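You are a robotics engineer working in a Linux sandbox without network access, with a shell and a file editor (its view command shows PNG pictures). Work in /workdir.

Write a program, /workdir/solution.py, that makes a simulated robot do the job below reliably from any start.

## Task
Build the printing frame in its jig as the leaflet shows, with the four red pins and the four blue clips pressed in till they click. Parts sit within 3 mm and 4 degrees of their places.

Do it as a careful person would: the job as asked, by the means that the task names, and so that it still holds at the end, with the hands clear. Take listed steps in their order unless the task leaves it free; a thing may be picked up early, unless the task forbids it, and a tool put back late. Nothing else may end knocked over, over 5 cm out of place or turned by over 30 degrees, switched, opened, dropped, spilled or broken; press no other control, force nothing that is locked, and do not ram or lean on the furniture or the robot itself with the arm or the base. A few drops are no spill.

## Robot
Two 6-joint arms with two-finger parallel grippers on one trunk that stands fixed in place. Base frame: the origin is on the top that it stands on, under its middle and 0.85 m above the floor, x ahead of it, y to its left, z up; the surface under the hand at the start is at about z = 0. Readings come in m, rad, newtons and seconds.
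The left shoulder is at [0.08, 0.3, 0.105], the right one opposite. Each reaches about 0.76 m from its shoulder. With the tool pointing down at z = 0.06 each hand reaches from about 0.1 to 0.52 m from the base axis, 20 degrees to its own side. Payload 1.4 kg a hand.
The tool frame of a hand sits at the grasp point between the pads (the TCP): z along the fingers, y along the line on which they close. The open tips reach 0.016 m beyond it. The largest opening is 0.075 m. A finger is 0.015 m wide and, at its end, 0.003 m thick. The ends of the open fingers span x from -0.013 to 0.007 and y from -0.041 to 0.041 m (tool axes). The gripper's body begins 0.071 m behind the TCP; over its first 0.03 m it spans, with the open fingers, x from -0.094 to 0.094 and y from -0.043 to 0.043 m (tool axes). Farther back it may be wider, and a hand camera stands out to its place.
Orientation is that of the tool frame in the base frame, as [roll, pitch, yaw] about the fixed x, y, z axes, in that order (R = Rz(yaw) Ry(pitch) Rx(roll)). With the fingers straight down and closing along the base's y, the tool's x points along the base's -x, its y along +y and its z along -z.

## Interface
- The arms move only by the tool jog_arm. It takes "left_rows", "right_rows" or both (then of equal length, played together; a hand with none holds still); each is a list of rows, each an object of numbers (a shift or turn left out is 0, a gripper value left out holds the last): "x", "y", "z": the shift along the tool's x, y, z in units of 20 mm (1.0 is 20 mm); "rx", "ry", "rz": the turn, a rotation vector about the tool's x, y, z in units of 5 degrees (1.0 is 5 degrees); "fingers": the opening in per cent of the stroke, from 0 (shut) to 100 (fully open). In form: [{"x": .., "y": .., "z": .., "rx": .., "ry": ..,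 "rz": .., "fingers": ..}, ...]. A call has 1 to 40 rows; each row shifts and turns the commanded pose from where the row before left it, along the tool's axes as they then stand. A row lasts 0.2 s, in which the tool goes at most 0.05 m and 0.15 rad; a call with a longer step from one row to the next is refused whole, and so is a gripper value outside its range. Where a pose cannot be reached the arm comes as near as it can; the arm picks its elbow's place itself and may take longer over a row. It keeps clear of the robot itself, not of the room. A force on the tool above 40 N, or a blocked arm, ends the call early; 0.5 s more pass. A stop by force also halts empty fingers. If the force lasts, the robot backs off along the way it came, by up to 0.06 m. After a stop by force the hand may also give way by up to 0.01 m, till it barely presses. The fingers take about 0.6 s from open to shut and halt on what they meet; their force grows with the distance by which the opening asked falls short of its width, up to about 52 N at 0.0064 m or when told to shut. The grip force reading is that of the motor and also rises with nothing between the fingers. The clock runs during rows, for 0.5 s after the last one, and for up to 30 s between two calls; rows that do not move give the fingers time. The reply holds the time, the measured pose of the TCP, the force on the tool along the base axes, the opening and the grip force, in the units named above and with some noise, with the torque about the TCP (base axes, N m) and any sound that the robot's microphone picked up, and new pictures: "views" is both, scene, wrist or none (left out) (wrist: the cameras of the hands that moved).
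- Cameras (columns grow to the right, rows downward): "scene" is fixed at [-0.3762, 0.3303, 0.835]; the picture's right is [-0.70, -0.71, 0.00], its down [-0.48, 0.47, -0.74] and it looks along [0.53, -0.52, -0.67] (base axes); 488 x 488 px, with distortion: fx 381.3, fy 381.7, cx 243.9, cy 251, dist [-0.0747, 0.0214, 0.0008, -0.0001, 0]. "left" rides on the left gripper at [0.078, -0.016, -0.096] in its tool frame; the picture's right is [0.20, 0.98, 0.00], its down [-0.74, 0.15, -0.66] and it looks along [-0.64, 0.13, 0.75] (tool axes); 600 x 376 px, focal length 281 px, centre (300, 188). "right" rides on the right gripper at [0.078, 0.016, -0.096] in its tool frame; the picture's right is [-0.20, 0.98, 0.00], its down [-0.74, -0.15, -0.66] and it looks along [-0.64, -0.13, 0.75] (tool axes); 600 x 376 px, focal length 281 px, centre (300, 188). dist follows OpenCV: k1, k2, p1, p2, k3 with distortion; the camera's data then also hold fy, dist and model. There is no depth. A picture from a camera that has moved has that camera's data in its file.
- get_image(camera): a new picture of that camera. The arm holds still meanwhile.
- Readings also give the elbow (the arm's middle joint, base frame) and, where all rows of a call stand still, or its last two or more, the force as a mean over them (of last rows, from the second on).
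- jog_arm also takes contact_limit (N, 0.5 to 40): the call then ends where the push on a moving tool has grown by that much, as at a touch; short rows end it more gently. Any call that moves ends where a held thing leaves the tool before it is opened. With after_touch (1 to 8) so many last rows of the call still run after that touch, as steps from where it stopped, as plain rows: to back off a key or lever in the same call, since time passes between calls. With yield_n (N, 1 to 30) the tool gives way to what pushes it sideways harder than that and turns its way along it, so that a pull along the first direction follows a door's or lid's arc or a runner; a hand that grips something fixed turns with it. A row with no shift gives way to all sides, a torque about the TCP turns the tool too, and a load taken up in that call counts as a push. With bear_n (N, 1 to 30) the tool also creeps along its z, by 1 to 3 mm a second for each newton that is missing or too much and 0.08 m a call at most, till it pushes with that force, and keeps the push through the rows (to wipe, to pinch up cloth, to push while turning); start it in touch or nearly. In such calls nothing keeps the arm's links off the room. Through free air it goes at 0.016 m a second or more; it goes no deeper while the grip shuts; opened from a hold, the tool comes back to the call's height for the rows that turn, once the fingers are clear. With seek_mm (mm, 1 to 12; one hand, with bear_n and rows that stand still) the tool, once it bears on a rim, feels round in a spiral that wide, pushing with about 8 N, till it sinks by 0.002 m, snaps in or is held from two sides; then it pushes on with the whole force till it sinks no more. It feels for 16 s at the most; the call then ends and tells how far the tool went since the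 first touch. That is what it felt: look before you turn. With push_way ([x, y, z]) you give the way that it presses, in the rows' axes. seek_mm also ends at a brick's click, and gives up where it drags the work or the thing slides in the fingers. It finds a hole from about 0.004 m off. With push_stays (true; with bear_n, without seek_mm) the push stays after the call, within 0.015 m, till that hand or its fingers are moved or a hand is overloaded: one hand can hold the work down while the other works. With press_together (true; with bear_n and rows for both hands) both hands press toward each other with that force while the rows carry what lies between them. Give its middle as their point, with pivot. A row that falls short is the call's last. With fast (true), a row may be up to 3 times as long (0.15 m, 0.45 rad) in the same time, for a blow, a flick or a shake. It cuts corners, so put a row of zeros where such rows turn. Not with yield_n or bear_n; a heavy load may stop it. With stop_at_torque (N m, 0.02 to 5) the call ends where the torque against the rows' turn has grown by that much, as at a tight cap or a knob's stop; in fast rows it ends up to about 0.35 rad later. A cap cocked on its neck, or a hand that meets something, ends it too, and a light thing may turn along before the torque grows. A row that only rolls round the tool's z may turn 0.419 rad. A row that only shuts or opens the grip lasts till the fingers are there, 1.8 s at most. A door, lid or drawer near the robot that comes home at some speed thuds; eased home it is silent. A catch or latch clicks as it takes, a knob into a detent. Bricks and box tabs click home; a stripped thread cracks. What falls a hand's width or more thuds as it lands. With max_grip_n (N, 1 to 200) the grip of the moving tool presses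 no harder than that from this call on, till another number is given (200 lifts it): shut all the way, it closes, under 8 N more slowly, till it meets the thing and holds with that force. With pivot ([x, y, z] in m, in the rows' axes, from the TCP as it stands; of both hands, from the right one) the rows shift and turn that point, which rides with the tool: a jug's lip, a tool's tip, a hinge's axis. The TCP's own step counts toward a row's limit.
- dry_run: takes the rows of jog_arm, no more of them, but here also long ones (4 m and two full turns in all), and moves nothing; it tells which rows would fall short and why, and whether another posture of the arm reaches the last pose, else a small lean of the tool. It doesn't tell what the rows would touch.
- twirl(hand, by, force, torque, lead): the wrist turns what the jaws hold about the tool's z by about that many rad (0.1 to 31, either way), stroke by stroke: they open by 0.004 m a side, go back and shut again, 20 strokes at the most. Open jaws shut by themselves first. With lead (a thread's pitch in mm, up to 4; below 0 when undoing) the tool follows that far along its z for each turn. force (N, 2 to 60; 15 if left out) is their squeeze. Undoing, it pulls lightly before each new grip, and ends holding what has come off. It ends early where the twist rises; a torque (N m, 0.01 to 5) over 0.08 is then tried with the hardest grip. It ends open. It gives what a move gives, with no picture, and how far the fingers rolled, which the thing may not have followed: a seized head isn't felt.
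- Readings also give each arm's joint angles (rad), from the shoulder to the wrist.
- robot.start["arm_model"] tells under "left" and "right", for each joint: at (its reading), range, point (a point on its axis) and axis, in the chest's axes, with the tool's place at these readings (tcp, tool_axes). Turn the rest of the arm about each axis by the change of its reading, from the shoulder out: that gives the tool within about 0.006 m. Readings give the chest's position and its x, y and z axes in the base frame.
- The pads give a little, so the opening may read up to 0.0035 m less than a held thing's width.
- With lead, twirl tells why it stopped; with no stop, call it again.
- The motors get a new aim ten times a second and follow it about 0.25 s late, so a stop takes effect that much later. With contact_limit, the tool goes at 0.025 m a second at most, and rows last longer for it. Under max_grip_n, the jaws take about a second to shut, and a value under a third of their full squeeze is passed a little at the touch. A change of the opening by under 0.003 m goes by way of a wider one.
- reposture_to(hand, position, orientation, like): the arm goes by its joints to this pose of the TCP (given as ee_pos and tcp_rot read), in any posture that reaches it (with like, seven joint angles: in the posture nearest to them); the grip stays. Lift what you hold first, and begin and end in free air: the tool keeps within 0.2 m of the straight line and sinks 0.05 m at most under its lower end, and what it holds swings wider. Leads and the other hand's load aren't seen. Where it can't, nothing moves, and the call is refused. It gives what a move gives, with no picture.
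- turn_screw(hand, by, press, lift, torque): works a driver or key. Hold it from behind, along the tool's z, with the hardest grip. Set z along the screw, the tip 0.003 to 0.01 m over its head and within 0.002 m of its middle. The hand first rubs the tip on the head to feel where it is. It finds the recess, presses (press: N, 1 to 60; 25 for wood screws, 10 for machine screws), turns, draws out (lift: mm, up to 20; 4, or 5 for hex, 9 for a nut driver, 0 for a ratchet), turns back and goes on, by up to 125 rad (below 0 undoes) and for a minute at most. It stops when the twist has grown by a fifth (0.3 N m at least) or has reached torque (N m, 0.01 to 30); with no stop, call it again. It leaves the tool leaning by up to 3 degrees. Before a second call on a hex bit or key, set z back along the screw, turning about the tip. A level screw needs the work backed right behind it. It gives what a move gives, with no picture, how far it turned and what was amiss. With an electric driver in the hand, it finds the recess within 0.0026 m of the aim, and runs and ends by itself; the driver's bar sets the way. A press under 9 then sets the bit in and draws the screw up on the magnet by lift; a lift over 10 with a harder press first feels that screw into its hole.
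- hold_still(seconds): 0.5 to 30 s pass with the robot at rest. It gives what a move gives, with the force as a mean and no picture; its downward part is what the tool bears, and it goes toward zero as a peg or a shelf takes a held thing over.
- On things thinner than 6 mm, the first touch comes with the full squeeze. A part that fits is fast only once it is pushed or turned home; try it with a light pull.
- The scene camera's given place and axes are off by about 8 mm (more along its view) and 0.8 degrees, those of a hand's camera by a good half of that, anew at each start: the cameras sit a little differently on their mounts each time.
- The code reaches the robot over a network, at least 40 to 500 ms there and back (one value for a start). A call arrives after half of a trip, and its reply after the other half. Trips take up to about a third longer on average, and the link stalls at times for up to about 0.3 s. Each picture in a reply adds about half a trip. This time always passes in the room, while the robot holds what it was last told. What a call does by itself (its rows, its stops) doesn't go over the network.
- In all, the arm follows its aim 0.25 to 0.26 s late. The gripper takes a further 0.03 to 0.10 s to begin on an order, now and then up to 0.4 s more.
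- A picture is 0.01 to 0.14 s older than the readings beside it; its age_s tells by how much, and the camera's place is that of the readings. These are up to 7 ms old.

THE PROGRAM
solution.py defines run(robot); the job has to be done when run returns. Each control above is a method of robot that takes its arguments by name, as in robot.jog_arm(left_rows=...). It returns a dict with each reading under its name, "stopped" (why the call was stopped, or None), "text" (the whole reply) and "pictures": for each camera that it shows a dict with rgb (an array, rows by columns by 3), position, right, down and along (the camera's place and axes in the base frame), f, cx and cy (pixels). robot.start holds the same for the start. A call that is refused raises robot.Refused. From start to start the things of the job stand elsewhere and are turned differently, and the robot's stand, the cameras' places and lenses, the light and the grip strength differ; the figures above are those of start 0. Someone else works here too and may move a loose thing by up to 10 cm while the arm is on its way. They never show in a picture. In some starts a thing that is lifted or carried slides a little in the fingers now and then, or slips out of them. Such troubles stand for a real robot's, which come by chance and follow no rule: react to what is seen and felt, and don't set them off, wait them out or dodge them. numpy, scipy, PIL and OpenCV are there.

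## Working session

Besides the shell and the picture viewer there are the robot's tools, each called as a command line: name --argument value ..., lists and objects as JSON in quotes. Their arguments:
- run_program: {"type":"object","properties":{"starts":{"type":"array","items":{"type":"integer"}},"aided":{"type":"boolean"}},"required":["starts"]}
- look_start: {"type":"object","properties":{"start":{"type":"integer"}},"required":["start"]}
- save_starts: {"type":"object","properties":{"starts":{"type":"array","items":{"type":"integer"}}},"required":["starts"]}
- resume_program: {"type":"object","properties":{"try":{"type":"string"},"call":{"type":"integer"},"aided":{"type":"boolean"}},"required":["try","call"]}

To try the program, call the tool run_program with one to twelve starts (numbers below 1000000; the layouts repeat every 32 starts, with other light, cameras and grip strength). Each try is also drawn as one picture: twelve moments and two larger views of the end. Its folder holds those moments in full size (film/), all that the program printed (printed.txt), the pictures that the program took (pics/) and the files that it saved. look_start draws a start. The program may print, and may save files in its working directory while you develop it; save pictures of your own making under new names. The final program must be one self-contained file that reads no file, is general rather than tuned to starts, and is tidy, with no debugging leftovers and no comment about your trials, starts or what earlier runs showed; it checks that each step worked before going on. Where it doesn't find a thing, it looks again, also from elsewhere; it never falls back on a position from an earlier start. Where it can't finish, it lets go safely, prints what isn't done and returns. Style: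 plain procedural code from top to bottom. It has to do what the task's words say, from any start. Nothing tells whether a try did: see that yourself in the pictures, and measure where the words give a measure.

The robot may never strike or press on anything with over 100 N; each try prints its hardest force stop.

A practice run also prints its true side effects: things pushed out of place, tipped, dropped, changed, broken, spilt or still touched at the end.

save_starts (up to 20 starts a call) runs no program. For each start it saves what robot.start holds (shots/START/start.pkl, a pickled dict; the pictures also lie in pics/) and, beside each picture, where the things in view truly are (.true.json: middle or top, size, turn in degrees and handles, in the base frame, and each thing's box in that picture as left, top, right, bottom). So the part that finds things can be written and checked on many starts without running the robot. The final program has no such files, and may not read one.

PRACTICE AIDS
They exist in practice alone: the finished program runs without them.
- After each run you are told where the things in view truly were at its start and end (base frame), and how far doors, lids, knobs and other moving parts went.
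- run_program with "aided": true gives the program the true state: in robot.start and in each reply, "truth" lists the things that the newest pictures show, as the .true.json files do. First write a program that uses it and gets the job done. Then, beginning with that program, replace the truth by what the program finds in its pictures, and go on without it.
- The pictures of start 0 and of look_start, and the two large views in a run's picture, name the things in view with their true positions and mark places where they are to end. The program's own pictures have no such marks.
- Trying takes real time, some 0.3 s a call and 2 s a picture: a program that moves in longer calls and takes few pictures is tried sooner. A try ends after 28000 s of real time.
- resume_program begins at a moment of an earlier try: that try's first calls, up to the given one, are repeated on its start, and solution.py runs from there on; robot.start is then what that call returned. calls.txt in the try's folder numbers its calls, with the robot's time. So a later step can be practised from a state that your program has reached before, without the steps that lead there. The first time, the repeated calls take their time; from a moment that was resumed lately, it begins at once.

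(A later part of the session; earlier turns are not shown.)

```bash
cd /workdir && cat src/00_head* src/10_shapes* src/20_arms* src/22_room*
```

```text
"""Builds the printing frame in its jig: long bars, short bars, pins, mesh panel, clips.

The arms' readings are some degrees off, so each arm first calibrates itself and its camera
on the jig. Parts are found by colour, measured by fitting their edges in the hand cameras,
and measured again in the fingers before they are set down.

Poses are 4 x 4 matrices in the base frame, lengths are in metres unless MM is beside them.
A part's own frame has x along it, y toward its rebate and z up from its underside.
"""
import contextlib
import itertools
from types import SimpleNamespace

import cv2
import numpy as np
from scipy.optimize import linear_sum_assignment
from scipy.spatial import ConvexHull
from scipy.spatial.transform import Rotation

MM = 0.001
DEG = np.pi / 180


class Stuck(Exception):
    """A step failed for good."""


# ---------------------------------------------------------------- poses

def pose(shift=(0, 0, 0), turn=(0, 0, 0)):
    result = np.eye(4)
    result[:3, :3] = cv2.Rodrigues(np.array(turn, float))[0]
    result[:3, 3] = shift
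    return result


def flat_pose(x, y, z, yaw=0.0):
    return pose((x, y, z), (0, 0, yaw))


def inverse(frame):
    result = np.eye(4)
    result[:3, :3] = frame[:3, :3].T
    result[:3, 3] = -frame[:3, 3] @ frame[:3, :3]
    return result


def between(start, end):
    """Shift and turn from one pose to another, in the axes of the first."""
    step = inverse(start) @ end
    return np.r_[step[:3, 3], Rotation.from_matrix(step[:3, :3]).as_rotvec()]


def nudged(frame, step):
    return frame @ pose(step[:3], step[3:6])


def raised(frame, height):
    return pose((0, 0, height)) @ frame


def placed(frame, points):
    """Points of a frame as its parent has them, for one or many poses of the frame."""
    if frame.ndim == 2:
        return np.asarray(points, float) @ frame[:3, :3].T + frame[:3, 3]
    return points @ np.swapaxes(frame[..., :3, :3], -1, -2) + frame[..., None, :3, 3]


def yaw_of(frame):
    return np.arctan2(frame[1, 0], frame[0, 0])


def levelled(frame, height):
    return flat_pose(*frame[:2, 3], height, yaw_of(frame))


def tilt_of(frame):
    return np.arccos(np.clip(frame[2, 2], -1, 1))


def length(vector):
    return np.linalg.norm(vector, axis=-1)


# ---------------------------------------------------------------- shapes

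def box(x0, x1, y0, y1, z0, z1):
    return np.sort(np.array([(x0, y0, z0), (x1, y1, z1)], float), axis=0) * MM


def box_corners(block):
    return np.array(list(itertools.product(*block.T)))


def lathe(x, y, profile, sides=36):
    """Points of an upright round body, from (height, radius) pairs."""
    angles = np.arange(sides) * 2 * np.pi / sides
    return np.array([(x + r * np.cos(a), y + r * np.sin(a), z)
                     for z, r in profile for a in angles]) * MM


def walls_of(points):
    """The planes that bound a convex body, as rows (normal, offset)."""
    return np.unique(ConvexHull(points).equations.round(6), axis=0)


def within(points, blocks):
    return np.any([((points > b[0]) & (points < b[1])).all(1) for b in blocks], axis=0)


def face_rims(blocks, pitch):
    """Samples on the rims of the open faces of joined boxes: point, way into the face, normal."""
    axes, samples, hair = np.eye(3), [], 0.1 * MM
    for block, (up, across, along), top, side in itertools.product(
            blocks, itertools.permutations(range(3)), (0, 1), (0, 1)):
        count = max(1, round((block[1, along] - block[0, along]) / pitch))
        points = np.zeros((count, 3))
        points[:, up], points[:, across] = block[top, up], block[side, across]
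        points[:, along] = np.linspace(block[0, along], block[1, along], 2 * count + 1)[1::2]
        normal, inward = axes[up] * (2 * top - 1), axes[across] * (1 - 2 * side)
        covered = within(points + hair * (normal + inward), blocks)
        goes_on = within(points - hair * (normal + inward), blocks)
        walled = within(points + hair * (normal - inward), blocks)
        samples += [(p, inward, normal) for p in points[~covered & (walled | ~goes_on)]]
    return samples


def hole_rim(x, y, z, radius, up, count=20):
    ways = lathe(0, 0, [(0, 1)], count) / MM
    return [((np.array([x, y, z]) + radius * way) * MM, way, np.array([0, 0, up])) for way in ways]


def make_shape(key, blocks=(), rims=(), dots=(), rounds=(), bodies=()):
    """key weighs red, green and blue so that the part's faces outshine what is round them.
    dots are the rims of small spots of another colour, rounds are bodies that are known by their outline."""
    bodies = [box_corners(b) for b in blocks] + list(bodies)
    corners, rims = np.vstack(bodies), np.array([*rims, *dots]).reshape(-1, 3, 3)
    shape = SimpleNamespace(key=key, rims=rims, is_dot=np.arange(len(rims))[::-1] < len(dots), rounds=rounds,
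                            bodies=bodies, solids=[walls_of(body) for body in bodies], corners=corners,
                            skin=np.vstack([corners, rims[::5, 0]]), middle=(corners.min(0) + corners.max(0)) / 2,
                            size=length(np.ptp(corners, axis=0)) / 2)
    shape.pieces = [(shape, np.eye(4))]
    return shape


PLATE, STOP_TOP, BAR_HEIGHT, LAP, REBATE_FLOOR, PEG_TOP = 16, 25, 24, 12, 20, 33
PEGS = [(x, 3.3) for x in (-68, -32, 32, 68)]
PIN_SHAFT = [(0, 2.1), (4, 3.9), (22, 3.9)]
PIN_HEAD = [(22, 8.2), (23, 8.9), (32, 8.9), (33, 8.2)]
SIGNS = list(itertools.product((1, -1), repeat=2))


def jig_shape():
    stops, rims = [], []
    for sx, sy in SIGNS:
        for (x0, x1, y0, y1), ramp_side in (((133.5, 141, 71.5, 111), (sx, 0, 0)),
                                            ((90, 131, 103.5, 111), (0, sy, 0)),
                                            ((65.5, 94, 58.5, 66.5), (0, -sy, 0))):
            stops.append(box(sx * x0, sx * x1, sy * y0, sy * y1, PLATE, STOP_TOP))
            rims += [r for r in face_rims(stops[-1:], 3 * MM)
                     if r[2][2] > 0 and r[1] @ ramp_side < 0.5]
    return make_shape((1, 1, 1), stops + [box(-145, 145, -115, 115, 0, PLATE)], rims)


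def plate_shape():
    blocks = [box(-145, 145, -115, 115, 0, PLATE)]
    return make_shape((2, -1, -1), blocks, face_rims(blocks, 8 * MM))


def rack_shape():
    blocks = [box(-100, 100, -15, 15, 0, 24)]
    holes = [rim for x in (-75, -25, 25, 75) for rim in hole_rim(x, 0, 24, 4.4, 1, 12)]
    return make_shape((1, 0, -1), blocks, face_rims(blocks, 4 * MM) + holes)


def long_bar_shape():
    blocks = [box(-130, 130, -15, 15, 0, LAP), box(-99.4, 99.4, -15, 15, LAP, REBATE_FLOOR),
              box(-99.4, 99.4, -15, 8.8, REBATE_FLOOR, BAR_HEIGHT)]
    rims = face_rims(blocks, 3 * MM)
    for x in (-115, 115):
        rims += hole_rim(x, 0, LAP, 4.5, 1) + hole_rim(x, 0, 0, 4.5, -1)
    return make_shape((1, 0, -1), blocks, rims, [rim for x, y in PEGS for rim in hole_rim(x, y, PEG_TOP, 1.8, 1, 12)],
                      bodies=[lathe(x, y, [(BAR_HEIGHT, 2.8), (PEG_TOP, 1.6)], 6) for x, y in PEGS])


def short_bar_shape():
    blocks = [box(-69.4, 69.4, -15, 15, 0, REBATE_FLOOR), box(-69.4, 69.4, -15, 8.8, REBATE_FLOOR, BAR_HEIGHT),
              box(69.4, 100, -15, 15, LAP, BAR_HEIGHT), box(-69.4, -100, -15, 15, LAP, BAR_HEIGHT)]
    rims = face_rims(blocks, 3 * MM)
    for x in (-85, 85):
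        rims += hole_rim(x, 0, BAR_HEIGHT, 4.5, 1) + hole_rim(x, 0, LAP, 4.5, -1)
    return make_shape((1, 0, -1), blocks, rims)


def mesh_shape():
    rim = [box(-97.6, 97.6, 60.8 * s, 74.6 * s, 0, 3.4) for s in (1, -1)]
    rim += [box(90.8 * s, 104.6 * s, -67.6, 67.6, 0, 3.4) for s in (1, -1)]
    rim += [box(90.8 * s, 102.4 * s, -29.5, 29.5, 3.4, 14.2) for s in (1, -1)]
    return make_shape((0, 0, 1), rim + [box(-90.8, 90.8, -60.8, 60.8, 0.5, 1)], face_rims(rim, 4 * MM))


def clip_shape():
    """Its rounded edges make it look a little smaller than 60 x 22 x 10 mm."""
    blocks = [box(-29.83, 29.83, -10.83, 10.83, 0.17, 9.83)]
    rims = face_rims(blocks, 2 * MM)
    for x in (-18, 18):
        rims += hole_rim(x, 0, 9.83, 3.5, 1) + hole_rim(x, 0, 0.17, 3.5, -1)
    return make_shape((-1, 0, 1), blocks, rims)


def pin_shape():
    top = [(point, -outward, up) for point, outward, up in hole_rim(0, 0, 32.6, 8.55, 1, 24)]
    return make_shape((1, -1, 0), rims=top, rounds=[lathe(0, 0, PIN_SHAFT), lathe(0, 0, PIN_HEAD)],
                      bodies=[lathe(0, 0, PIN_SHAFT, 12), lathe(0, 0, PIN_HEAD, 18)])


SHAPES = {"jig": jig_shape(), "plate": plate_shape(), "pin rack": rack_shape(),
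          "long bar": long_bar_shape(), "short bar": short_bar_shape(), "mesh": mesh_shape(),
          "clip": clip_shape(), "pin": pin_shape()}
BOARD = 8 * MM


def places(turns, spots):
    return [flat_pose(0, 0, PLATE * MM, turn * DEG) @ pose(np.multiply(spot, MM)) for turn in turns for spot in spots]


# Where the parts belong, in the jig's axes and in the leaflet's order. Once pinned, the frame is one body.
PLACES = {"long bar": places((0, 180), [(0, -85, 0)]),
          "short bar": places((90, 270), [(0, -115, 0)]),
          "pin": places((0, 180), [(-115, -85, 2), (115, -85, 2)]),
          "mesh": places([0], [(0, 0, REBATE_FLOOR)]),
          "clip": places((0, 180), [(x, -85 + PEGS[0][1], BAR_HEIGHT) for x in (-50, 50)])}
IN_FRAME = ("long bar", "short bar", "pin")
SHAPES["frame"] = SimpleNamespace(pieces=[(SHAPES[kind], place) for kind in IN_FRAME for place in PLACES[kind]])

# Colours as hue, the hue's leeway, least and most saturation, and the chroma that counts in full.
BROWN, WOOD, GREEN = (10, 22, 0.13, 0.6, 8), (36, 11, 0.3, 0.8, 30), (125, 55, 0.05, 0.3, 4)
BLUE, RED, YELLOW = (223, 13, 0.35, 1.1, 140), (0, 13, 0.45, 1.1, 130), (50, 9, 0.5, 1.1, 60)


def kind_facts(count, colour, patch, levels, leaning):
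    """How many there are, the patch that they show from above and how high over the ground,
    and how far they may lean about x and y."""
    return SimpleNamespace(count=count, colour=colour, patch=np.array(patch) * MM, levels=np.array(levels) * MM,
                           doubt=np.r_[6 * MM, 6 * MM, 5 * MM, leaning, 0.1])


KINDS = {"long bar": kind_facts(2, WOOD, (260, 30), [20], (0.15, 0.03)),
         "pin rack": kind_facts(1, WOOD, (200, 30), [24], (0.002, 0.002)),
         "short bar": kind_facts(2, WOOD, (200, 30), [22], (0.15, 0.03)),
         "pin": kind_facts(4, RED, (18, 18), [29, 9], (0.2, 0.2)),
         "mesh": kind_facts(1, YELLOW, (182, 122), [4], (0.03, 0.03)),
         "clip": kind_facts(4, BLUE, (60, 22), [9], (0.2, 0.12))}


def new_part(kind, frame):
    """seat is the place in the frame that the part has been put in, if any; home tells that it is done."""
    return SimpleNamespace(kind=kind, shape=SHAPES[kind], pose=frame, seat=None, home=False, failures=0)


def middle(part):
    return placed(part.pose, part.shape.middle)
# ---------------------------------------------------------------- the arms' geometry

# The elbow is kept more bent than it has to be, as a nearly straight arm follows its aims badly.
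JOINT_RANGE = np.array([(-2.5, -1.5, 0.51, -1.52, 0.3, -2.045), (2.5, 2.0, 3.0, 1.52, 2.84, 2.045)])
JOINT_AXES = np.array([(0, 0, 1), (0, 1, 0), (0, 1, 0), (0, 1, 0), (-1, 0, 0), (0, 0, 1)])
FOOT, SHOULDER, UPPER_ARM, FOREARM = (0.06, 0.3), (0.02, 0, 0.105), 0.264, (-0.06, 0, 0.245)
WRIST, TCP, HAND_WEIGHT_AT = 0.074, (0.044, 0, 0.1663), (-0.035, 0, -0.09)
HAND_BALLS = np.array([(-23, 0, -38, 93), (97, -23, -83, 38), (-32, 0, -71, 105)]) * MM


def links(arm, joints):
    """The frame of each joint and, last, of the tool, in an arm without errors, for one or many postures."""
    steps = np.tile(np.eye(4), (*joints.shape[:-1], 7, 1, 1))
    steps[..., :3, 3] = (FOOT[0], FOOT[1] * arm.side, 0), SHOULDER, (0, 0, UPPER_ARM), FOREARM, (0, 0, WRIST), (0, 0, 0), TCP
    turns = JOINT_AXES * (joints - (0, 0, 0, 0, np.pi / 2, 0))[..., None]
    steps[..., :6, :3, :3] = Rotation.from_rotvec(turns.reshape(-1, 3)).as_matrix().reshape(*joints.shape, 3, 3)
    return np.array(list(itertools.accumulate(np.moveaxis(steps, -3, 0), np.matmul)))


def jacobian(frames, point):
    axes = np.einsum("jab,jb->ja", frames[:6, :3, :3], JOINT_AXES)
    return np.vstack([np.cross(axes, point - frames[:6, :3, 3]).T, axes.T])


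def plain_joints(arm, tool):
    """Joint angles of an arm without errors for one or many tool poses; nan out of reach."""
    wrist = tool[..., :3, 3] - tool[..., :3, :3] @ TCP - (FOOT[0], FOOT[1] * arm.side, 0)
    swing = np.arctan2(wrist[..., 1], wrist[..., 0])
    cos, sin = np.cos(swing)[..., None], np.sin(swing)[..., None]
    outward, sideways = cos * tool[..., 0, :3] + sin * tool[..., 1, :3], cos * tool[..., 1, :3] - sin * tool[..., 0, :3]
    pitch = np.arctan2(outward[..., 2], tool[..., 2, 2]) % (2 * np.pi)
    out = length(wrist[..., :2]) - SHOULDER[0] - WRIST * np.sin(pitch)
    up = wrist[..., 2] - SHOULDER[2] - WRIST * np.cos(pitch)
    forearm = length(FOREARM)
    with np.errstate(invalid="ignore"):
        bend = np.arccos((out ** 2 + up ** 2 - UPPER_ARM ** 2 - forearm ** 2) / (2 * UPPER_ARM * forearm))
    shoulder = np.arctan2(out, up) - np.arctan2(forearm * np.sin(bend), UPPER_ARM + forearm * np.cos(bend))
    elbow = bend - np.arctan2(FOREARM[0], FOREARM[2])
    return np.stack([swing, shoulder, elbow, pitch - shoulder - elbow,
                     np.arccos(np.clip(-sideways[..., 2], -1, 1)),
                     np.arctan2(sideways[..., 0], sideways[..., 1])], axis=-1)


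# What the readings miss, as usual value and spread: the foot's pose, the joints' zeros, their sag
# per metre of the hand's lever, their play, and the camera's pose on its mount.
AT_FOOT, ZERO, SAG, PLAY, MOUNT = (slice(k, k + 6) for k in range(0, 30, 6))
USUAL_ERRORS = np.array([(0, 0, 0, 0, -13, 0), (0, 0, 0, 0, 0, 0), (0, 22, 0, 120, 75, 4),
                         (-2.7, -1.2, 0, -1.3, -2.8, -1.8), (0, 0, 0, 0, 0, 0)]).ravel() * 1e-3
ERROR_SPREAD = np.array([(14, 14, 3, 5, 6, 1), (12, 10, 10, 45, 45, 45), (0.1, 6, 12, 25, 20, 5),
                         (0.4, 0.4, 0.4, 0.4, 0.4, 0.4), (3, 3, 7, 5, 5, 5)]).ravel() * 1e-3


def levers(arm, angles):
    """The lever of the hand's weight about each joint."""
    frames = links(arm, angles)
    return -jacobian(frames, placed(frames[-1], HAND_WEIGHT_AT))[2]


def joint_errors(arm, errors, readings, way):
    """What the readings lack of the true angles; way tells how each joint last turned."""
    return errors[ZERO] + errors[SAG] * levers(arm, readings + errors[ZERO]) + errors[PLAY] * way


def foot_error(arm, errors):
    foot = pose((FOOT[0], FOOT[1] * arm.side, 0))
    return nudged(foot, errors[AT_FOOT]) @ inverse(foot)


def foot_of(arm):
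    return np.array([FOOT[0], FOOT[1] * arm.side, 0]) + arm.errors[AT_FOOT][:3]


def true_tool(arm, errors, readings, way):
    return foot_error(arm, errors) @ links(arm, readings + joint_errors(arm, errors, readings, way))[-1]


def tool_of(arm):
    return true_tool(arm, arm.errors, arm.readings, arm.way)


def angles_of(arm):
    return arm.readings + joint_errors(arm, arm.errors, arm.readings, arm.way)


def angles_for(arm, tool):
    return plain_joints(arm, inverse(foot_error(arm, arm.errors)) @ tool)


def tool_at(arm, angles):
    return foot_error(arm, arm.errors) @ links(arm, angles)[-1]


def joint_room(arm, angles):
    """How far the tightest joint is from the end of its range; below zero out of reach."""
    readings = angles - arm.errors[ZERO]
    room = np.minimum(readings - JOINT_RANGE[0], JOINT_RANGE[1] - readings).min(-1)
    return np.nan_to_num(room, nan=-1.0)


def body_room(arm, angles):
    """About how far the hand is from where the robot halts it before a foot, a shoulder or the trunk."""
    centres = placed(links(arm, np.nan_to_num(angles) - arm.errors[ZERO])[-1], HAND_BALLS[:, :3] * (1, arm.side, 1))
    x, y, z = np.moveaxis(centres, -1, 0)
    aside, shoulder_top = np.abs(np.abs(y) - FOOT[1]), np.where(y * arm.side > 0, 0.097, 0.4)
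    foot, shoulder = (length(np.clip(np.stack(beyond, -1), 0, None)) for beyond in (
        (np.abs(x - 0.049) - 0.013, aside - 0.08, z - 0.038), (np.abs(x - 0.056), aside, z - shoulder_top)))
    return (np.min([foot, shoulder - 0.032, np.hypot(x + 0.007, y) + 0.006], 0) - HAND_BALLS[:, 3]).min(-1)


# ---------------------------------------------------------------- the hand's shape

STROKE, TIP = 75 * MM, 15 * MM
FINGER = np.array([(15, -3, 7.7, 2.5), (-13, -22, 8.2, 6.5), (-50, -46, 8.5, 25), (-64, -50, 9, 25)])
HAND_BODY = [box(-94, 12, -45, 45, -170, -64), box(12, 94, -35, 35, -125, -78)]


def finger_parts(gap):
    """Corners of the fingers' convex pieces in the tool frame, from FINGER's cuts (z, x, x, thickness)."""
    cuts = [np.array([(x, y, z) for x in (near, far) for y in (0, thick)]) * MM + (0, gap / 2, 0)
            for z, far, near, thick in FINGER]
    return [np.vstack(pair) * (1, side, 1) for pair in zip(cuts, cuts[1:]) for side in (1, -1)]


def finger_cut(z):
    return [np.interp(-z, -FINGER[:, 0], column) for column in FINGER.T[1:]]


def finger_skin():
    """Points on the shut fingers, and the side toward which each opens."""
    points = []
    for z in np.r_[15:-13:-4, -13:-65:-10]:
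        far, near, thick = finger_cut(z)
        points += [(x, y, z) for x in np.linspace(far, near, 4) for y in (0, thick)]
    return np.vstack([points, np.multiply(points, (1, -1, 1))]) * MM, np.repeat([1, -1], len(points))


def body_skin(margin=6 * MM):
    points = []
    for low, high in HAND_BODY:
        grid = np.array(list(itertools.product(*map(np.linspace, low - margin, high + margin, (8, 7, 3)))))
        points.append(grid[~within(grid, [(low, high)]) & (grid[:, 2] > low[2]) | (grid[:, 2] > high[2])])
    return np.vstack(points)


(FINGER_SKIN, FINGER_SIDE), BODY_SKIN = finger_skin(), body_skin()


def hand_skin(gaps):
    """Points on the hand in the tool frame, for one or many openings."""
    sides = np.r_[FINGER_SIDE, np.zeros(len(BODY_SKIN))][:, None] * (0, 0.5, 0)
    return np.vstack([FINGER_SKIN, BODY_SKIN]) + np.multiply.outer(gaps, sides)


def lowest(frames, points):
    """Height of the lowest of these points, for one or many poses of their frame."""
    return (frames[..., 2, :3] @ points.T).min(-1) + frames[..., 2, 3]
# ---------------------------------------------------------------- maps of heights

WORK_AREA = np.array([(-0.04, -0.92), (0.76, 0.56)])
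MAP_X, MAP_Y = np.meshgrid(*(np.arange(low, high - MM / 2, MM) for low, high in WORK_AREA.T), indexing="ij")


def cells(points):
    index = np.rint((points[..., :2] - WORK_AREA[0]) / MM).astype(int)
    return tuple(np.clip(index[..., k], 0, MAP_X.shape[k] - 1) for k in (0, 1))


def widened(heights, millimetres):
    return cv2.dilate(heights, cv2.getStructuringElement(cv2.MORPH_ELLIPSE, (2 * millimetres + 1,) * 2))


def rectangle(x, y, depth, width):
    return (np.abs(MAP_X - x) < depth / 2) & (np.abs(MAP_Y - y) < width / 2)


def walls_round(jig_place, arms):
    """Heights to keep off: the leaflet and ink behind the jig, the sample screen with its squeegee on the left,
    and the robot's feet and trunk."""
    x, y = jig_place
    heights = np.clip(2 * (MAP_X - x - 0.24), 0, 0.3) * (MAP_Y > y - 0.12)
    screen = rectangle(x + 0.113, y + 0.62, 0.44, 0.36) & ~rectangle(x + 0.113, y + 0.62, 0.36, 0.28)
    heights = np.max([heights, 0.027 * screen, 0.068 * rectangle(x - 0.075, y + 0.62, 0.116, 0.244)], 0)
    for x, y, _ in map(foot_of, arms):
        heights[rectangle(x, y, 0.08, 0.206)] = 0.024
        heights[np.hypot(MAP_X - x, MAP_Y - y) < 0.06] = 0.6
    heights[np.hypot(MAP_X, MAP_Y) < 0.05] = 0.6
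    return np.float32(np.where(heights > 0, heights, -3 * MM))


def relief(parts):
    heights = np.full(MAP_X.shape, -1, np.float32)
    for body in sorted((placed(part.pose, b) for part in parts for b in part.shape.bodies), key=lambda b: b[:, 2].max()):
        outline = cv2.convexHull(np.int32((body[:, 1::-1] - WORK_AREA[0, ::-1]) / MM * 16))
        cv2.fillConvexPoly(heights, outline, float(body[:, 2].max()), shift=4)
    return heights


def clash(heights, frames, points):
    """How deep the deepest point lies under the map, for one or many poses of the points' frame."""
    world = placed(frames, points)
    return (heights[cells(world)] - world[..., 2]).max(-1)
```

```bash
cd /workdir && cat src/25_motion* src/30_edges* 
```

```text
# ---------------------------------------------------------------- moving

FRICTION = np.array([8, 2.5, 13, 21, 18, 15.5]) * 1e-3
FRICTION_PER_LEVER = np.array([0, 66, 18, 0, 0, 0]) * 1e-3
DROOP_PER_LEVER = np.array([0, -9, -13, 0, -38, 0]) * 1e-3
STIFFNESS = np.array([80, 80, 80, 10, 10, 10])
SMALLEST_TURN = np.array([0.8, 0.8, 0.8, 1.5, 1.5, 2.5]) * 1e-3
CLEAR_HEIGHT, CARRY_HEIGHT = 80 * MM, 66 * MM


def tool_reading(arm, reply):
    turn = Rotation.from_euler("xyz", reply[arm.name + "_tcp_rot"])
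    return pose(reply[arm.name + "_ee_pos"], turn.as_rotvec())


def camera_reading(picture):
    turn = Rotation.from_matrix(np.column_stack([picture[k] for k in ("right", "down", "along")]))
    return pose(picture["position"], turn.as_rotvec())


def take_readings(arm, reply):
    arm.reply = reply
    arm.readings = plain_joints(arm, tool_reading(arm, reply))
    arm.gap = reply[arm.name + "_finger_gap"]
    arm.sounds += str(reply.get("heard") or "")
    arm.picture = (reply.get("pictures") or {}).get(arm.name)


def new_arm(robot, name):
    """aim is the joints' command, bias what it needs beyond their friction, load what the hand holds."""
    arm = SimpleNamespace(robot=robot, name=name, side=1 if name == "left" else -1, errors=USUAL_ERRORS.copy(),
                          way=np.zeros(6), bias=np.zeros(6), load=None, grip=None, planned_grip=None,
                          picked_at=None, sounds="", parked=False, walls=None, setbacks=[])
    take_readings(arm, robot.start)
    arm.mount = inverse(tool_reading(arm, robot.start)) @ camera_reading(robot.start["pictures"][name])
    regain(arm)
    return arm


def lead(arm, angles):
    """How far the aim has to be ahead of the joints for them to go on turning."""
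    lever = levers(arm, angles)
    return arm.bias + DROOP_PER_LEVER * lever + arm.way * (FRICTION + FRICTION_PER_LEVER * np.abs(lever))


def regain(arm):
    """Sets the command to where the arm stands, when it is not known."""
    reply, arm.aim = arm.reply, arm.readings
    try:
        take_readings(arm, arm.robot.reposture_to(hand=arm.name, position=reply[arm.name + "_ee_pos"],
                                                  orientation=reply[arm.name + "_tcp_rot"],
                                                  like=reply[arm.name + "_joint angles"]))
    except arm.robot.Refused:
        arm.aim = arm.readings + lead(arm, arm.readings)


def send(arm, aims, opening=None, picture=False, rest=1):
    """Plays joint aims as rows, one row each unless the step is too long. Raises Stuck if they are cut short.
    The fingers move once the hand is under way."""
    rows, frame, arm.parked = [], links(arm, arm.aim)[-1], False
    for begin, end in zip([arm.aim, *aims], aims):
        halves = np.array([links(arm, aim)[-1] for aim in np.linspace(begin, end, 3)])
        step = np.abs([between(*halves[:2]), between(*halves[1:])]).max(0) * 2
        for aim in np.linspace(begin, end, int(max(length(step[:3]) / 0.04, length(step[3:]) / 0.125)) + 2)[1:]:
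            step, frame = between(frame, links(arm, aim)[-1]), links(arm, aim)[-1]
            rows.append(dict(zip(("x", "y", "z", "rx", "ry", "rz"), np.r_[step[:3] / 0.02, step[3:] / (5 * DEG)].tolist())))
    rows += [{"x": 0} for _ in range(rest)]
    if opening is not None:
        rows[len(rows) // 3]["fingers"] = float(np.clip(100 * opening / STROKE, 0, 100))
    for first in range(0, len(rows), 40):
        views = "wrist" if picture and first + 40 >= len(rows) else "none"
        try:
            take_readings(arm, arm.robot.jog_arm(**{arm.name + "_rows": rows[first:first + 40]}, views=views))
            stopped, short = arm.reply["stopped"], "short by" in arm.reply["text"]
        except arm.robot.Refused as refusal:
            stopped, short = f"refused: {refusal}", False
        if stopped or short:
            regain(arm)
        if stopped or short and (len(aims) or picture):
            raise Stuck(f"the {arm.name} arm did not get there ({stopped or 'out of its range'})")
    arm.aim = aims[-1] if len(aims) else arm.aim


def drive(arm, path, free=True, **options):
    """Takes the joints through these true angles, each aimed ahead by its friction.

    A free move is one that should touch nothing: its error goes into the bias.
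    """
    aims, here, turned = [arm.aim], angles_of(arm), np.zeros(6, bool)
    for angles in path:
        turning = np.abs(angles - here) > SMALLEST_TURN
        arm.way, here = np.where(turning, np.sign(angles - here), arm.way), np.where(turning, angles, here)
        readings = here - joint_errors(arm, arm.errors, here - arm.errors[ZERO], arm.way)
        aims.append(np.where(turning, np.clip(readings + lead(arm, here), *JOINT_RANGE), aims[-1]))
        turned |= turning
    send(arm, aims[1:], **options)
    if free:
        arm.bias = np.clip(arm.bias + 0.25 * turned * np.clip(here - angles_of(arm), -0.015, 0.015), -0.02, 0.02)


def eased(count):
    return (1 - np.cos(np.linspace(0, np.pi, count + 1)[1:])) / 2


def line(arm, begin, end, pace=12 * MM):
    """True angles along the straight line between two tool poses, as far as it can be reached."""
    step = between(begin, end)
    way = max(length(step[:3]), 0.2 * length(step[3:]))
    if way < 0.1 * MM:
        return []
    path = angles_for(arm, np.array([nudged(begin, step * share) for share in eased(int(way / pace) + 2)]))
    return list(itertools.takewhile(lambda angles: joint_room(arm, angles) > -0.06, path))


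def lines(arm, tools, pace):
    """True angles from where the tool is, straight through each of these poses."""
    return [angles for pair in zip([tool_of(arm), *tools], tools) for angles in line(arm, *pair, pace)]


def miss(arm, tool):
    """How far the worst point of the load, or else of the fingertips, is from where this tool pose would have it.
    Height counts half."""
    points = placed(arm.grip, arm.load.shape.corners) if arm.load else box_corners(box(-15, 15, -15, 15, 0, 15))
    return length((placed(tool, points) - placed(tool_of(arm), points)) * (1, 1, 0.5)).max()


def settle(arm, tool, within, tries, free=True):
    for _ in range(tries):
        if miss(arm, tool) < within:
            break
        drive(arm, lines(arm, [tool], 6 * MM), free)


def arrive(arm, tool, path, leeway, free=True, **options):
    """Follows a path to a tool pose and makes sure that the hand has got there."""
    drive(arm, path, free, **options)
    settle(arm, tool, 1.2 * MM, 3, free)
    if miss(arm, tool) > leeway:
        raise Stuck(f"something is in the way of the {arm.name} hand")


def bulk(arm):
    """Points on the hand and on what it holds, in the tool frame."""
    points = hand_skin(arm.gap)
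    return np.vstack([points, placed(arm.grip, arm.load.shape.skin)]) if arm.load else points


def lifted_clear(arm, angles, points, floor):
    """These angles, or the like with the tool raised until none of the points is under the floor's map."""
    for _ in range(30):
        tool = tool_at(arm, angles)
        lack = clash(floor, tool, points)
        if lack < 0.5 * MM:
            break
        higher = angles_for(arm, raised(tool, min(lack, 10 * MM)))
        angles = higher if joint_room(arm, higher) > 0.02 else angles - (0, 0.02, 0, 0, 0, 0)
    return angles


def crossing(arm, begin, end, points, floor):
    """A way between two postures above the floor, bowed in or out as far as the walls and the robot's body ask."""
    shares = eased(int(np.abs((end - begin) * (2, 2, 2, 1, 1, 1)).max() / (0.07 if arm.load else 0.1)) + 2)[:, None]
    walls, tried = widened(arm.walls, 12), []
    for bow in (0, -0.2, 0.2, -0.4, 0.4, -0.7):
        path = begin + (end - begin) * shares + bow * np.sin(np.pi * shares) * (0, 1, -1.35, 0.35, 0, 0)
        path = np.array([lifted_clear(arm, angles, points, floor) for angles in path])
        depth = np.maximum(clash(walls, tool_at(arm, path), points), 15 * MM - body_room(arm, path))
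        tried.append((np.clip(depth, 0, 0.03).sum() + 0.05 * abs(bow), list(path)))
        if depth.max() < 0:
            break
    return min(tried, key=lambda t: t[0])[1]


def travel(arm, tool, **options):
    """Up, across and down to a tool pose."""
    points, goal = bulk(arm), angles_for(arm, tool)
    if joint_room(arm, goal) < 0:
        raise Stuck(f"the {arm.name} arm cannot reach")
    floor = np.clip(widened(arm.walls, 12) + 18 * MM, CARRY_HEIGHT if arm.load else CLEAR_HEIGHT, CLEAR_HEIGHT + 6 * MM)
    begin, end = (lifted_clear(arm, angles, points, floor) for angles in (angles_of(arm), goal))
    path = lines(arm, [tool_at(arm, begin)], 20 * MM) + crossing(arm, begin, end, points, floor)
    drive(arm, path + line(arm, tool_at(arm, end), tool), **options)


def park(arm):
    if not arm.parked:
        travel(arm, tool_at(arm, np.array([1.3 * arm.side, 0.1, 1.35, 1.3, np.pi / 2, 0])))
        arm.parked = True


def make_way(job, arm):
    """Parks the other arm. A stop of one arm also resets the command of the parked one."""
    for other in job.arms:
        if other is not arm:
            park(other)
    if arm.parked:
        regain(arm)
# ---------------------------------------------------------------- fitting shapes to pictures

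def project(view, points):
    """Pixel (as an array index) and depth of points in the base frame."""
    local = (points - view.camera[:3, 3]) @ view.camera[:3, :3]
    depth = np.maximum(local[..., 2], 1e-3)
    return local[..., :2] / depth[..., None] * view.focal + view.centre, depth


def in_picture(view, pixels, border):
    size = np.array(view.rgb.shape[1::-1])
    return ((pixels > border) & (pixels < size - 1 - border)).all(-1)


def sample(image, pixels):
    grid = pixels.astype(np.float32)
    return np.float32(cv2.remap(image, grid[..., 0], grid[..., 1], cv2.INTER_LINEAR, borderMode=cv2.BORDER_REPLICATE))


def hidden(eye, points, frame, solids, grow):
    """Which points lie behind one of the convex solids, each grown by so much."""
    back = inverse(frame)
    eye, rays = placed(back, eye), placed(back, points) - placed(back, eye)
    result = np.zeros(len(points), bool)
    for walls in solids:
        slope = rays @ walls[:, :3].T + 1e-12
        reach = (grow - walls[:, 3] - walls[:, :3] @ eye) / slope
        enter = np.where(slope < 0, reach, 0).max(1)
        result |= enter < np.where(slope > 0, reach, 1).min(1)
    return result


def round_outline(view, frame, body):
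    """Points on a round body's outline, with the outline's direction, in the body's frame."""
    pixels, _ = project(view, placed(frame, body))
    ring = cv2.convexHull(pixels.astype(np.float32), returnPoints=False)[:, 0]
    loop = np.r_[ring, ring[0]]
    way = np.r_[0, np.cumsum(length(np.diff(pixels[loop], axis=0)))]
    marks = np.linspace(0, way[-1], int(np.clip(way[-1] / 3, 10, 60)), endpoint=False)
    points, ahead, behind = (np.column_stack([np.interp(marks + lead, way, c, period=way[-1]) for c in body[loop].T])
                             for lead in (0, 0.7, -0.7))
    return points, ahead - behind, body.mean(0) - points


def visible_edges(view, shape, frame, others):
    """Edge samples that the view should show: points in the part's frame, normals in the picture,
    the change of colour that is expected along these, and whether they run across the part.

    On the outline that change is toward the part's own colour; within it, upper faces are the brighter ones.
    """
    eye = view.camera[:3, 3]
    points, inward, normals = shape.rims.transpose(1, 0, 2)
    sight, along = placed(inverse(frame), eye) - points, np.cross(normals, inward)
    facing = ((normals * sight).sum(1) > 0.12 * length(sight)) & ~(shape.is_dot & (length(sight) > 0.2))
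    groups = [[values[facing] for values in (points, along, inward, normals @ frame[2, :3] > 0.6,
                                             shape.is_dot, shape.is_dot | (np.abs(along[:, 0]) < 0.999))]]
    for number, body in enumerate(shape.rounds):
        points, along, inward = round_outline(view, frame, body)
        groups.append([points, along, inward, *(np.full(len(points), flag) for flag in (False, False, number > 0))])
    points, along, inward, upward, is_dot, across = (np.concatenate(values) for values in zip(*groups))
    world = placed(frame, points)
    pixels, depth = project(view, world)
    along, inward = (project(view, placed(frame, points + w / (length(w)[:, None] + 1e-12) * 1e-4))[0] - pixels
                     for w in (along, inward))
    normals = along[:, ::-1] * (1, -1) / (length(along)[:, None] + 1e-12)
    normals *= np.sign((normals * inward).sum(1))[:, None]
    seen = in_picture(view, pixels, 3) & (depth > 0.03)
    seen[seen] = ~hidden(eye, world[seen], frame, shape.solids, -0.1 * MM)
    seen[seen] = ~hidden(eye, world[seen], view.tool, view.hand, 1.2 * MM)
    near = [other for other in others if length(middle(other) - frame[:3, 3]) < other.shape.size + shape.size + 0.05]
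    for other in near:
        seen[seen] = ~hidden(eye, world[seen], other.pose, other.shape.solids, -0.1 * MM)
    beyond = placed(view.camera, np.c_[(pixels - normals - view.centre) / view.focal, np.ones(len(points))])[seen]
    inner = np.zeros(len(points), bool)
    for other_pose, solids in [(frame, shape.solids)] + [(o.pose, o.shape.solids) for o in near if o.shape.key == shape.key]:
        inner[seen] |= hidden(eye, beyond, other_pose, solids, 0)
    used = seen & (~inner | upward)
    keys = np.where((inner & ~is_dot)[used, None], (1, 1, 1), shape.key)
    return points[used], normals[used], keys / length(keys)[:, None], across[used]


def edges_of_pieces(view, shape, frame, others):
    """The visible edges of all of a shape's pieces, in the shape's frame."""
    pieces, edges = [SimpleNamespace(shape=piece, pose=frame @ offset) for piece, offset in shape.pieces], []
    for piece, (_, offset) in zip(pieces, shape.pieces):
        points, *rest = visible_edges(view, piece.shape, piece.pose, [*(p for p in pieces if p is not piece), *others])
        edges.append((placed(offset, points), *rest))
    return [np.concatenate(values) for values in zip(*edges)]


def find_edges(view, pixels, normals, keys, reach):
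    """How far along each normal the nearest strong change of the expected kind lies, in pixels,
    its trust (0 to 1), and how much of it is a rise in brightness (-1 to 1)."""
    steps = np.arange(-np.ceil(reach) - 1.5, np.ceil(reach) + 1.6, 0.5)
    line = pixels[:, None] + normals[:, None] * steps[:, None]
    side = normals[:, None, ::-1] * (1, -1)
    profile = sum(sample(view.rgb, line + s * side) for s in (-1.2, 0, 1.2)) / 3
    change, steps = (profile[:, 4:] - profile[:, :-4]) / 2, steps[2:-2]
    rise, wanted = length(change), np.einsum("nsc,nc->ns", change, keys)
    shade = np.sqrt(np.clip(160 / (profile[:, 2:-2].max(2) + 1), 1, 3))
    worth = np.minimum(rise, 5 * wanted) * shade
    peak = (rise[:, 1:-1] >= rise[:, :-2]) & (rise[:, 1:-1] > rise[:, 2:])
    score = np.where(peak, np.sqrt(np.clip(worth[:, 1:-1], 0, 40)), 0) * np.exp(-(steps[1:-1] / reach) ** 2)
    rows, best = np.arange(len(rise)), score.argmax(1) + 1
    before, top, after = (rise[rows, best + k] for k in (-1, 0, 1))
    fine = np.clip((after - before) / np.maximum(2 * top - before - after, 1e-3) / 2, -0.5, 0.5)
    trust = np.clip((worth[rows, best] - 3) / 7, 0, 1) * (score.max(1) > 0)
    return steps[best] + 0.5 * fine, trust, change[rows, best].mean(1) * 3 ** 0.5 / (top + 1e-3)


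def edge_terms(view, frame, edges, shift, reach):
    """Misfit of each edge sample, its trust, and its slopes: for a step of the part, glare, a shift of the picture."""
    points, normals, keys, _ = edges
    pixels, depth = project(view, placed(frame, points))
    misfit, trust, brighter = find_edges(view, pixels + shift, normals, keys, reach)
    lean = -(normals * (pixels - view.centre)).sum(1)
    pull = np.c_[normals * view.focal, lean] / depth[:, None] @ view.camera[:3, :3].T @ frame[:3, :3]
    return misfit + normals @ shift, trust, np.c_[pull, np.cross(points, pull), -brighter], normals


def fit(shape, views, guess, doubt, reach=8, others=()):
    """Fits a shape's edges to the views. doubt is the spread round the guess, in the shape's axes or as columns.

    The result has the pose, its information matrix, the number of edge samples that were found
    where they belong (hits) and their share of those that should show, along and across (quality). Several views may
    each be shifted by their slack, as the camera's pose is not known exactly.
    """
    frame, step = guess, np.zeros(7 + 2 * len(views))
    slacks = [view.slack if len(views) > 1 else 0.001 for view in views]
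    prior = np.diag(1 / np.r_[np.ones(6), 0.3, np.repeat(slacks, 2)] ** 2)
    prior[:6, :6] = np.linalg.inv(doubt @ doubt.T if doubt.ndim == 2 else np.diag(doubt ** 2))
    for turn, width in enumerate(np.r_[np.geomspace(max(reach, 2), 2, 5), 2, 2]):
        if turn % 2 == 0:
            edges = [edges_of_pieces(view, shape, frame, others) for view in views]
        terms = []
        for k, view in enumerate(views):
            if len(edges[k][0]):
                misfit, trust, slope, normals = edge_terms(view, frame, edges[k], step[7 + 2 * k:9 + 2 * k], width)
                terms.append((misfit, trust, np.c_[slope, np.kron(np.eye(len(views))[k], normals)]))
        if not terms:
            return SimpleNamespace(pose=guess, information=np.zeros((6, 6)), hits=0, quality=0.0)
        misfit, trust, slope = (np.concatenate(t) for t in zip(*terms))
        step[:6] = 0
        pull = prior[:, :6] @ between(frame, guess)
        for scale in width * np.array([0.8, 0.5, 0.3, 0.25]):
            weight = trust / (1 + ((misfit - slope @ step) / scale) ** 2) ** 2 / (0.5 * width) ** 2
            information = slope.T @ (slope * weight[:, None])
            step = np.linalg.solve(information + prior, slope.T @ (weight * misfit) + pull)
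        frame = nudged(frame, step)
    hit, across = trust * (np.abs(misfit - slope @ step) < 0.9), np.concatenate([e[3] for e in edges])
    quality = np.sqrt(np.prod([(hit[group].sum() + 3 * hit.mean()) / (group.sum() + 3) for group in (across, ~across)]))
    shared = information[:6, 6:] @ np.linalg.solve((information + prior)[6:, 6:], information[6:, :6])
    return SimpleNamespace(pose=frame, information=information[:6, :6] - shared, hits=hit.sum(), quality=quality)
```

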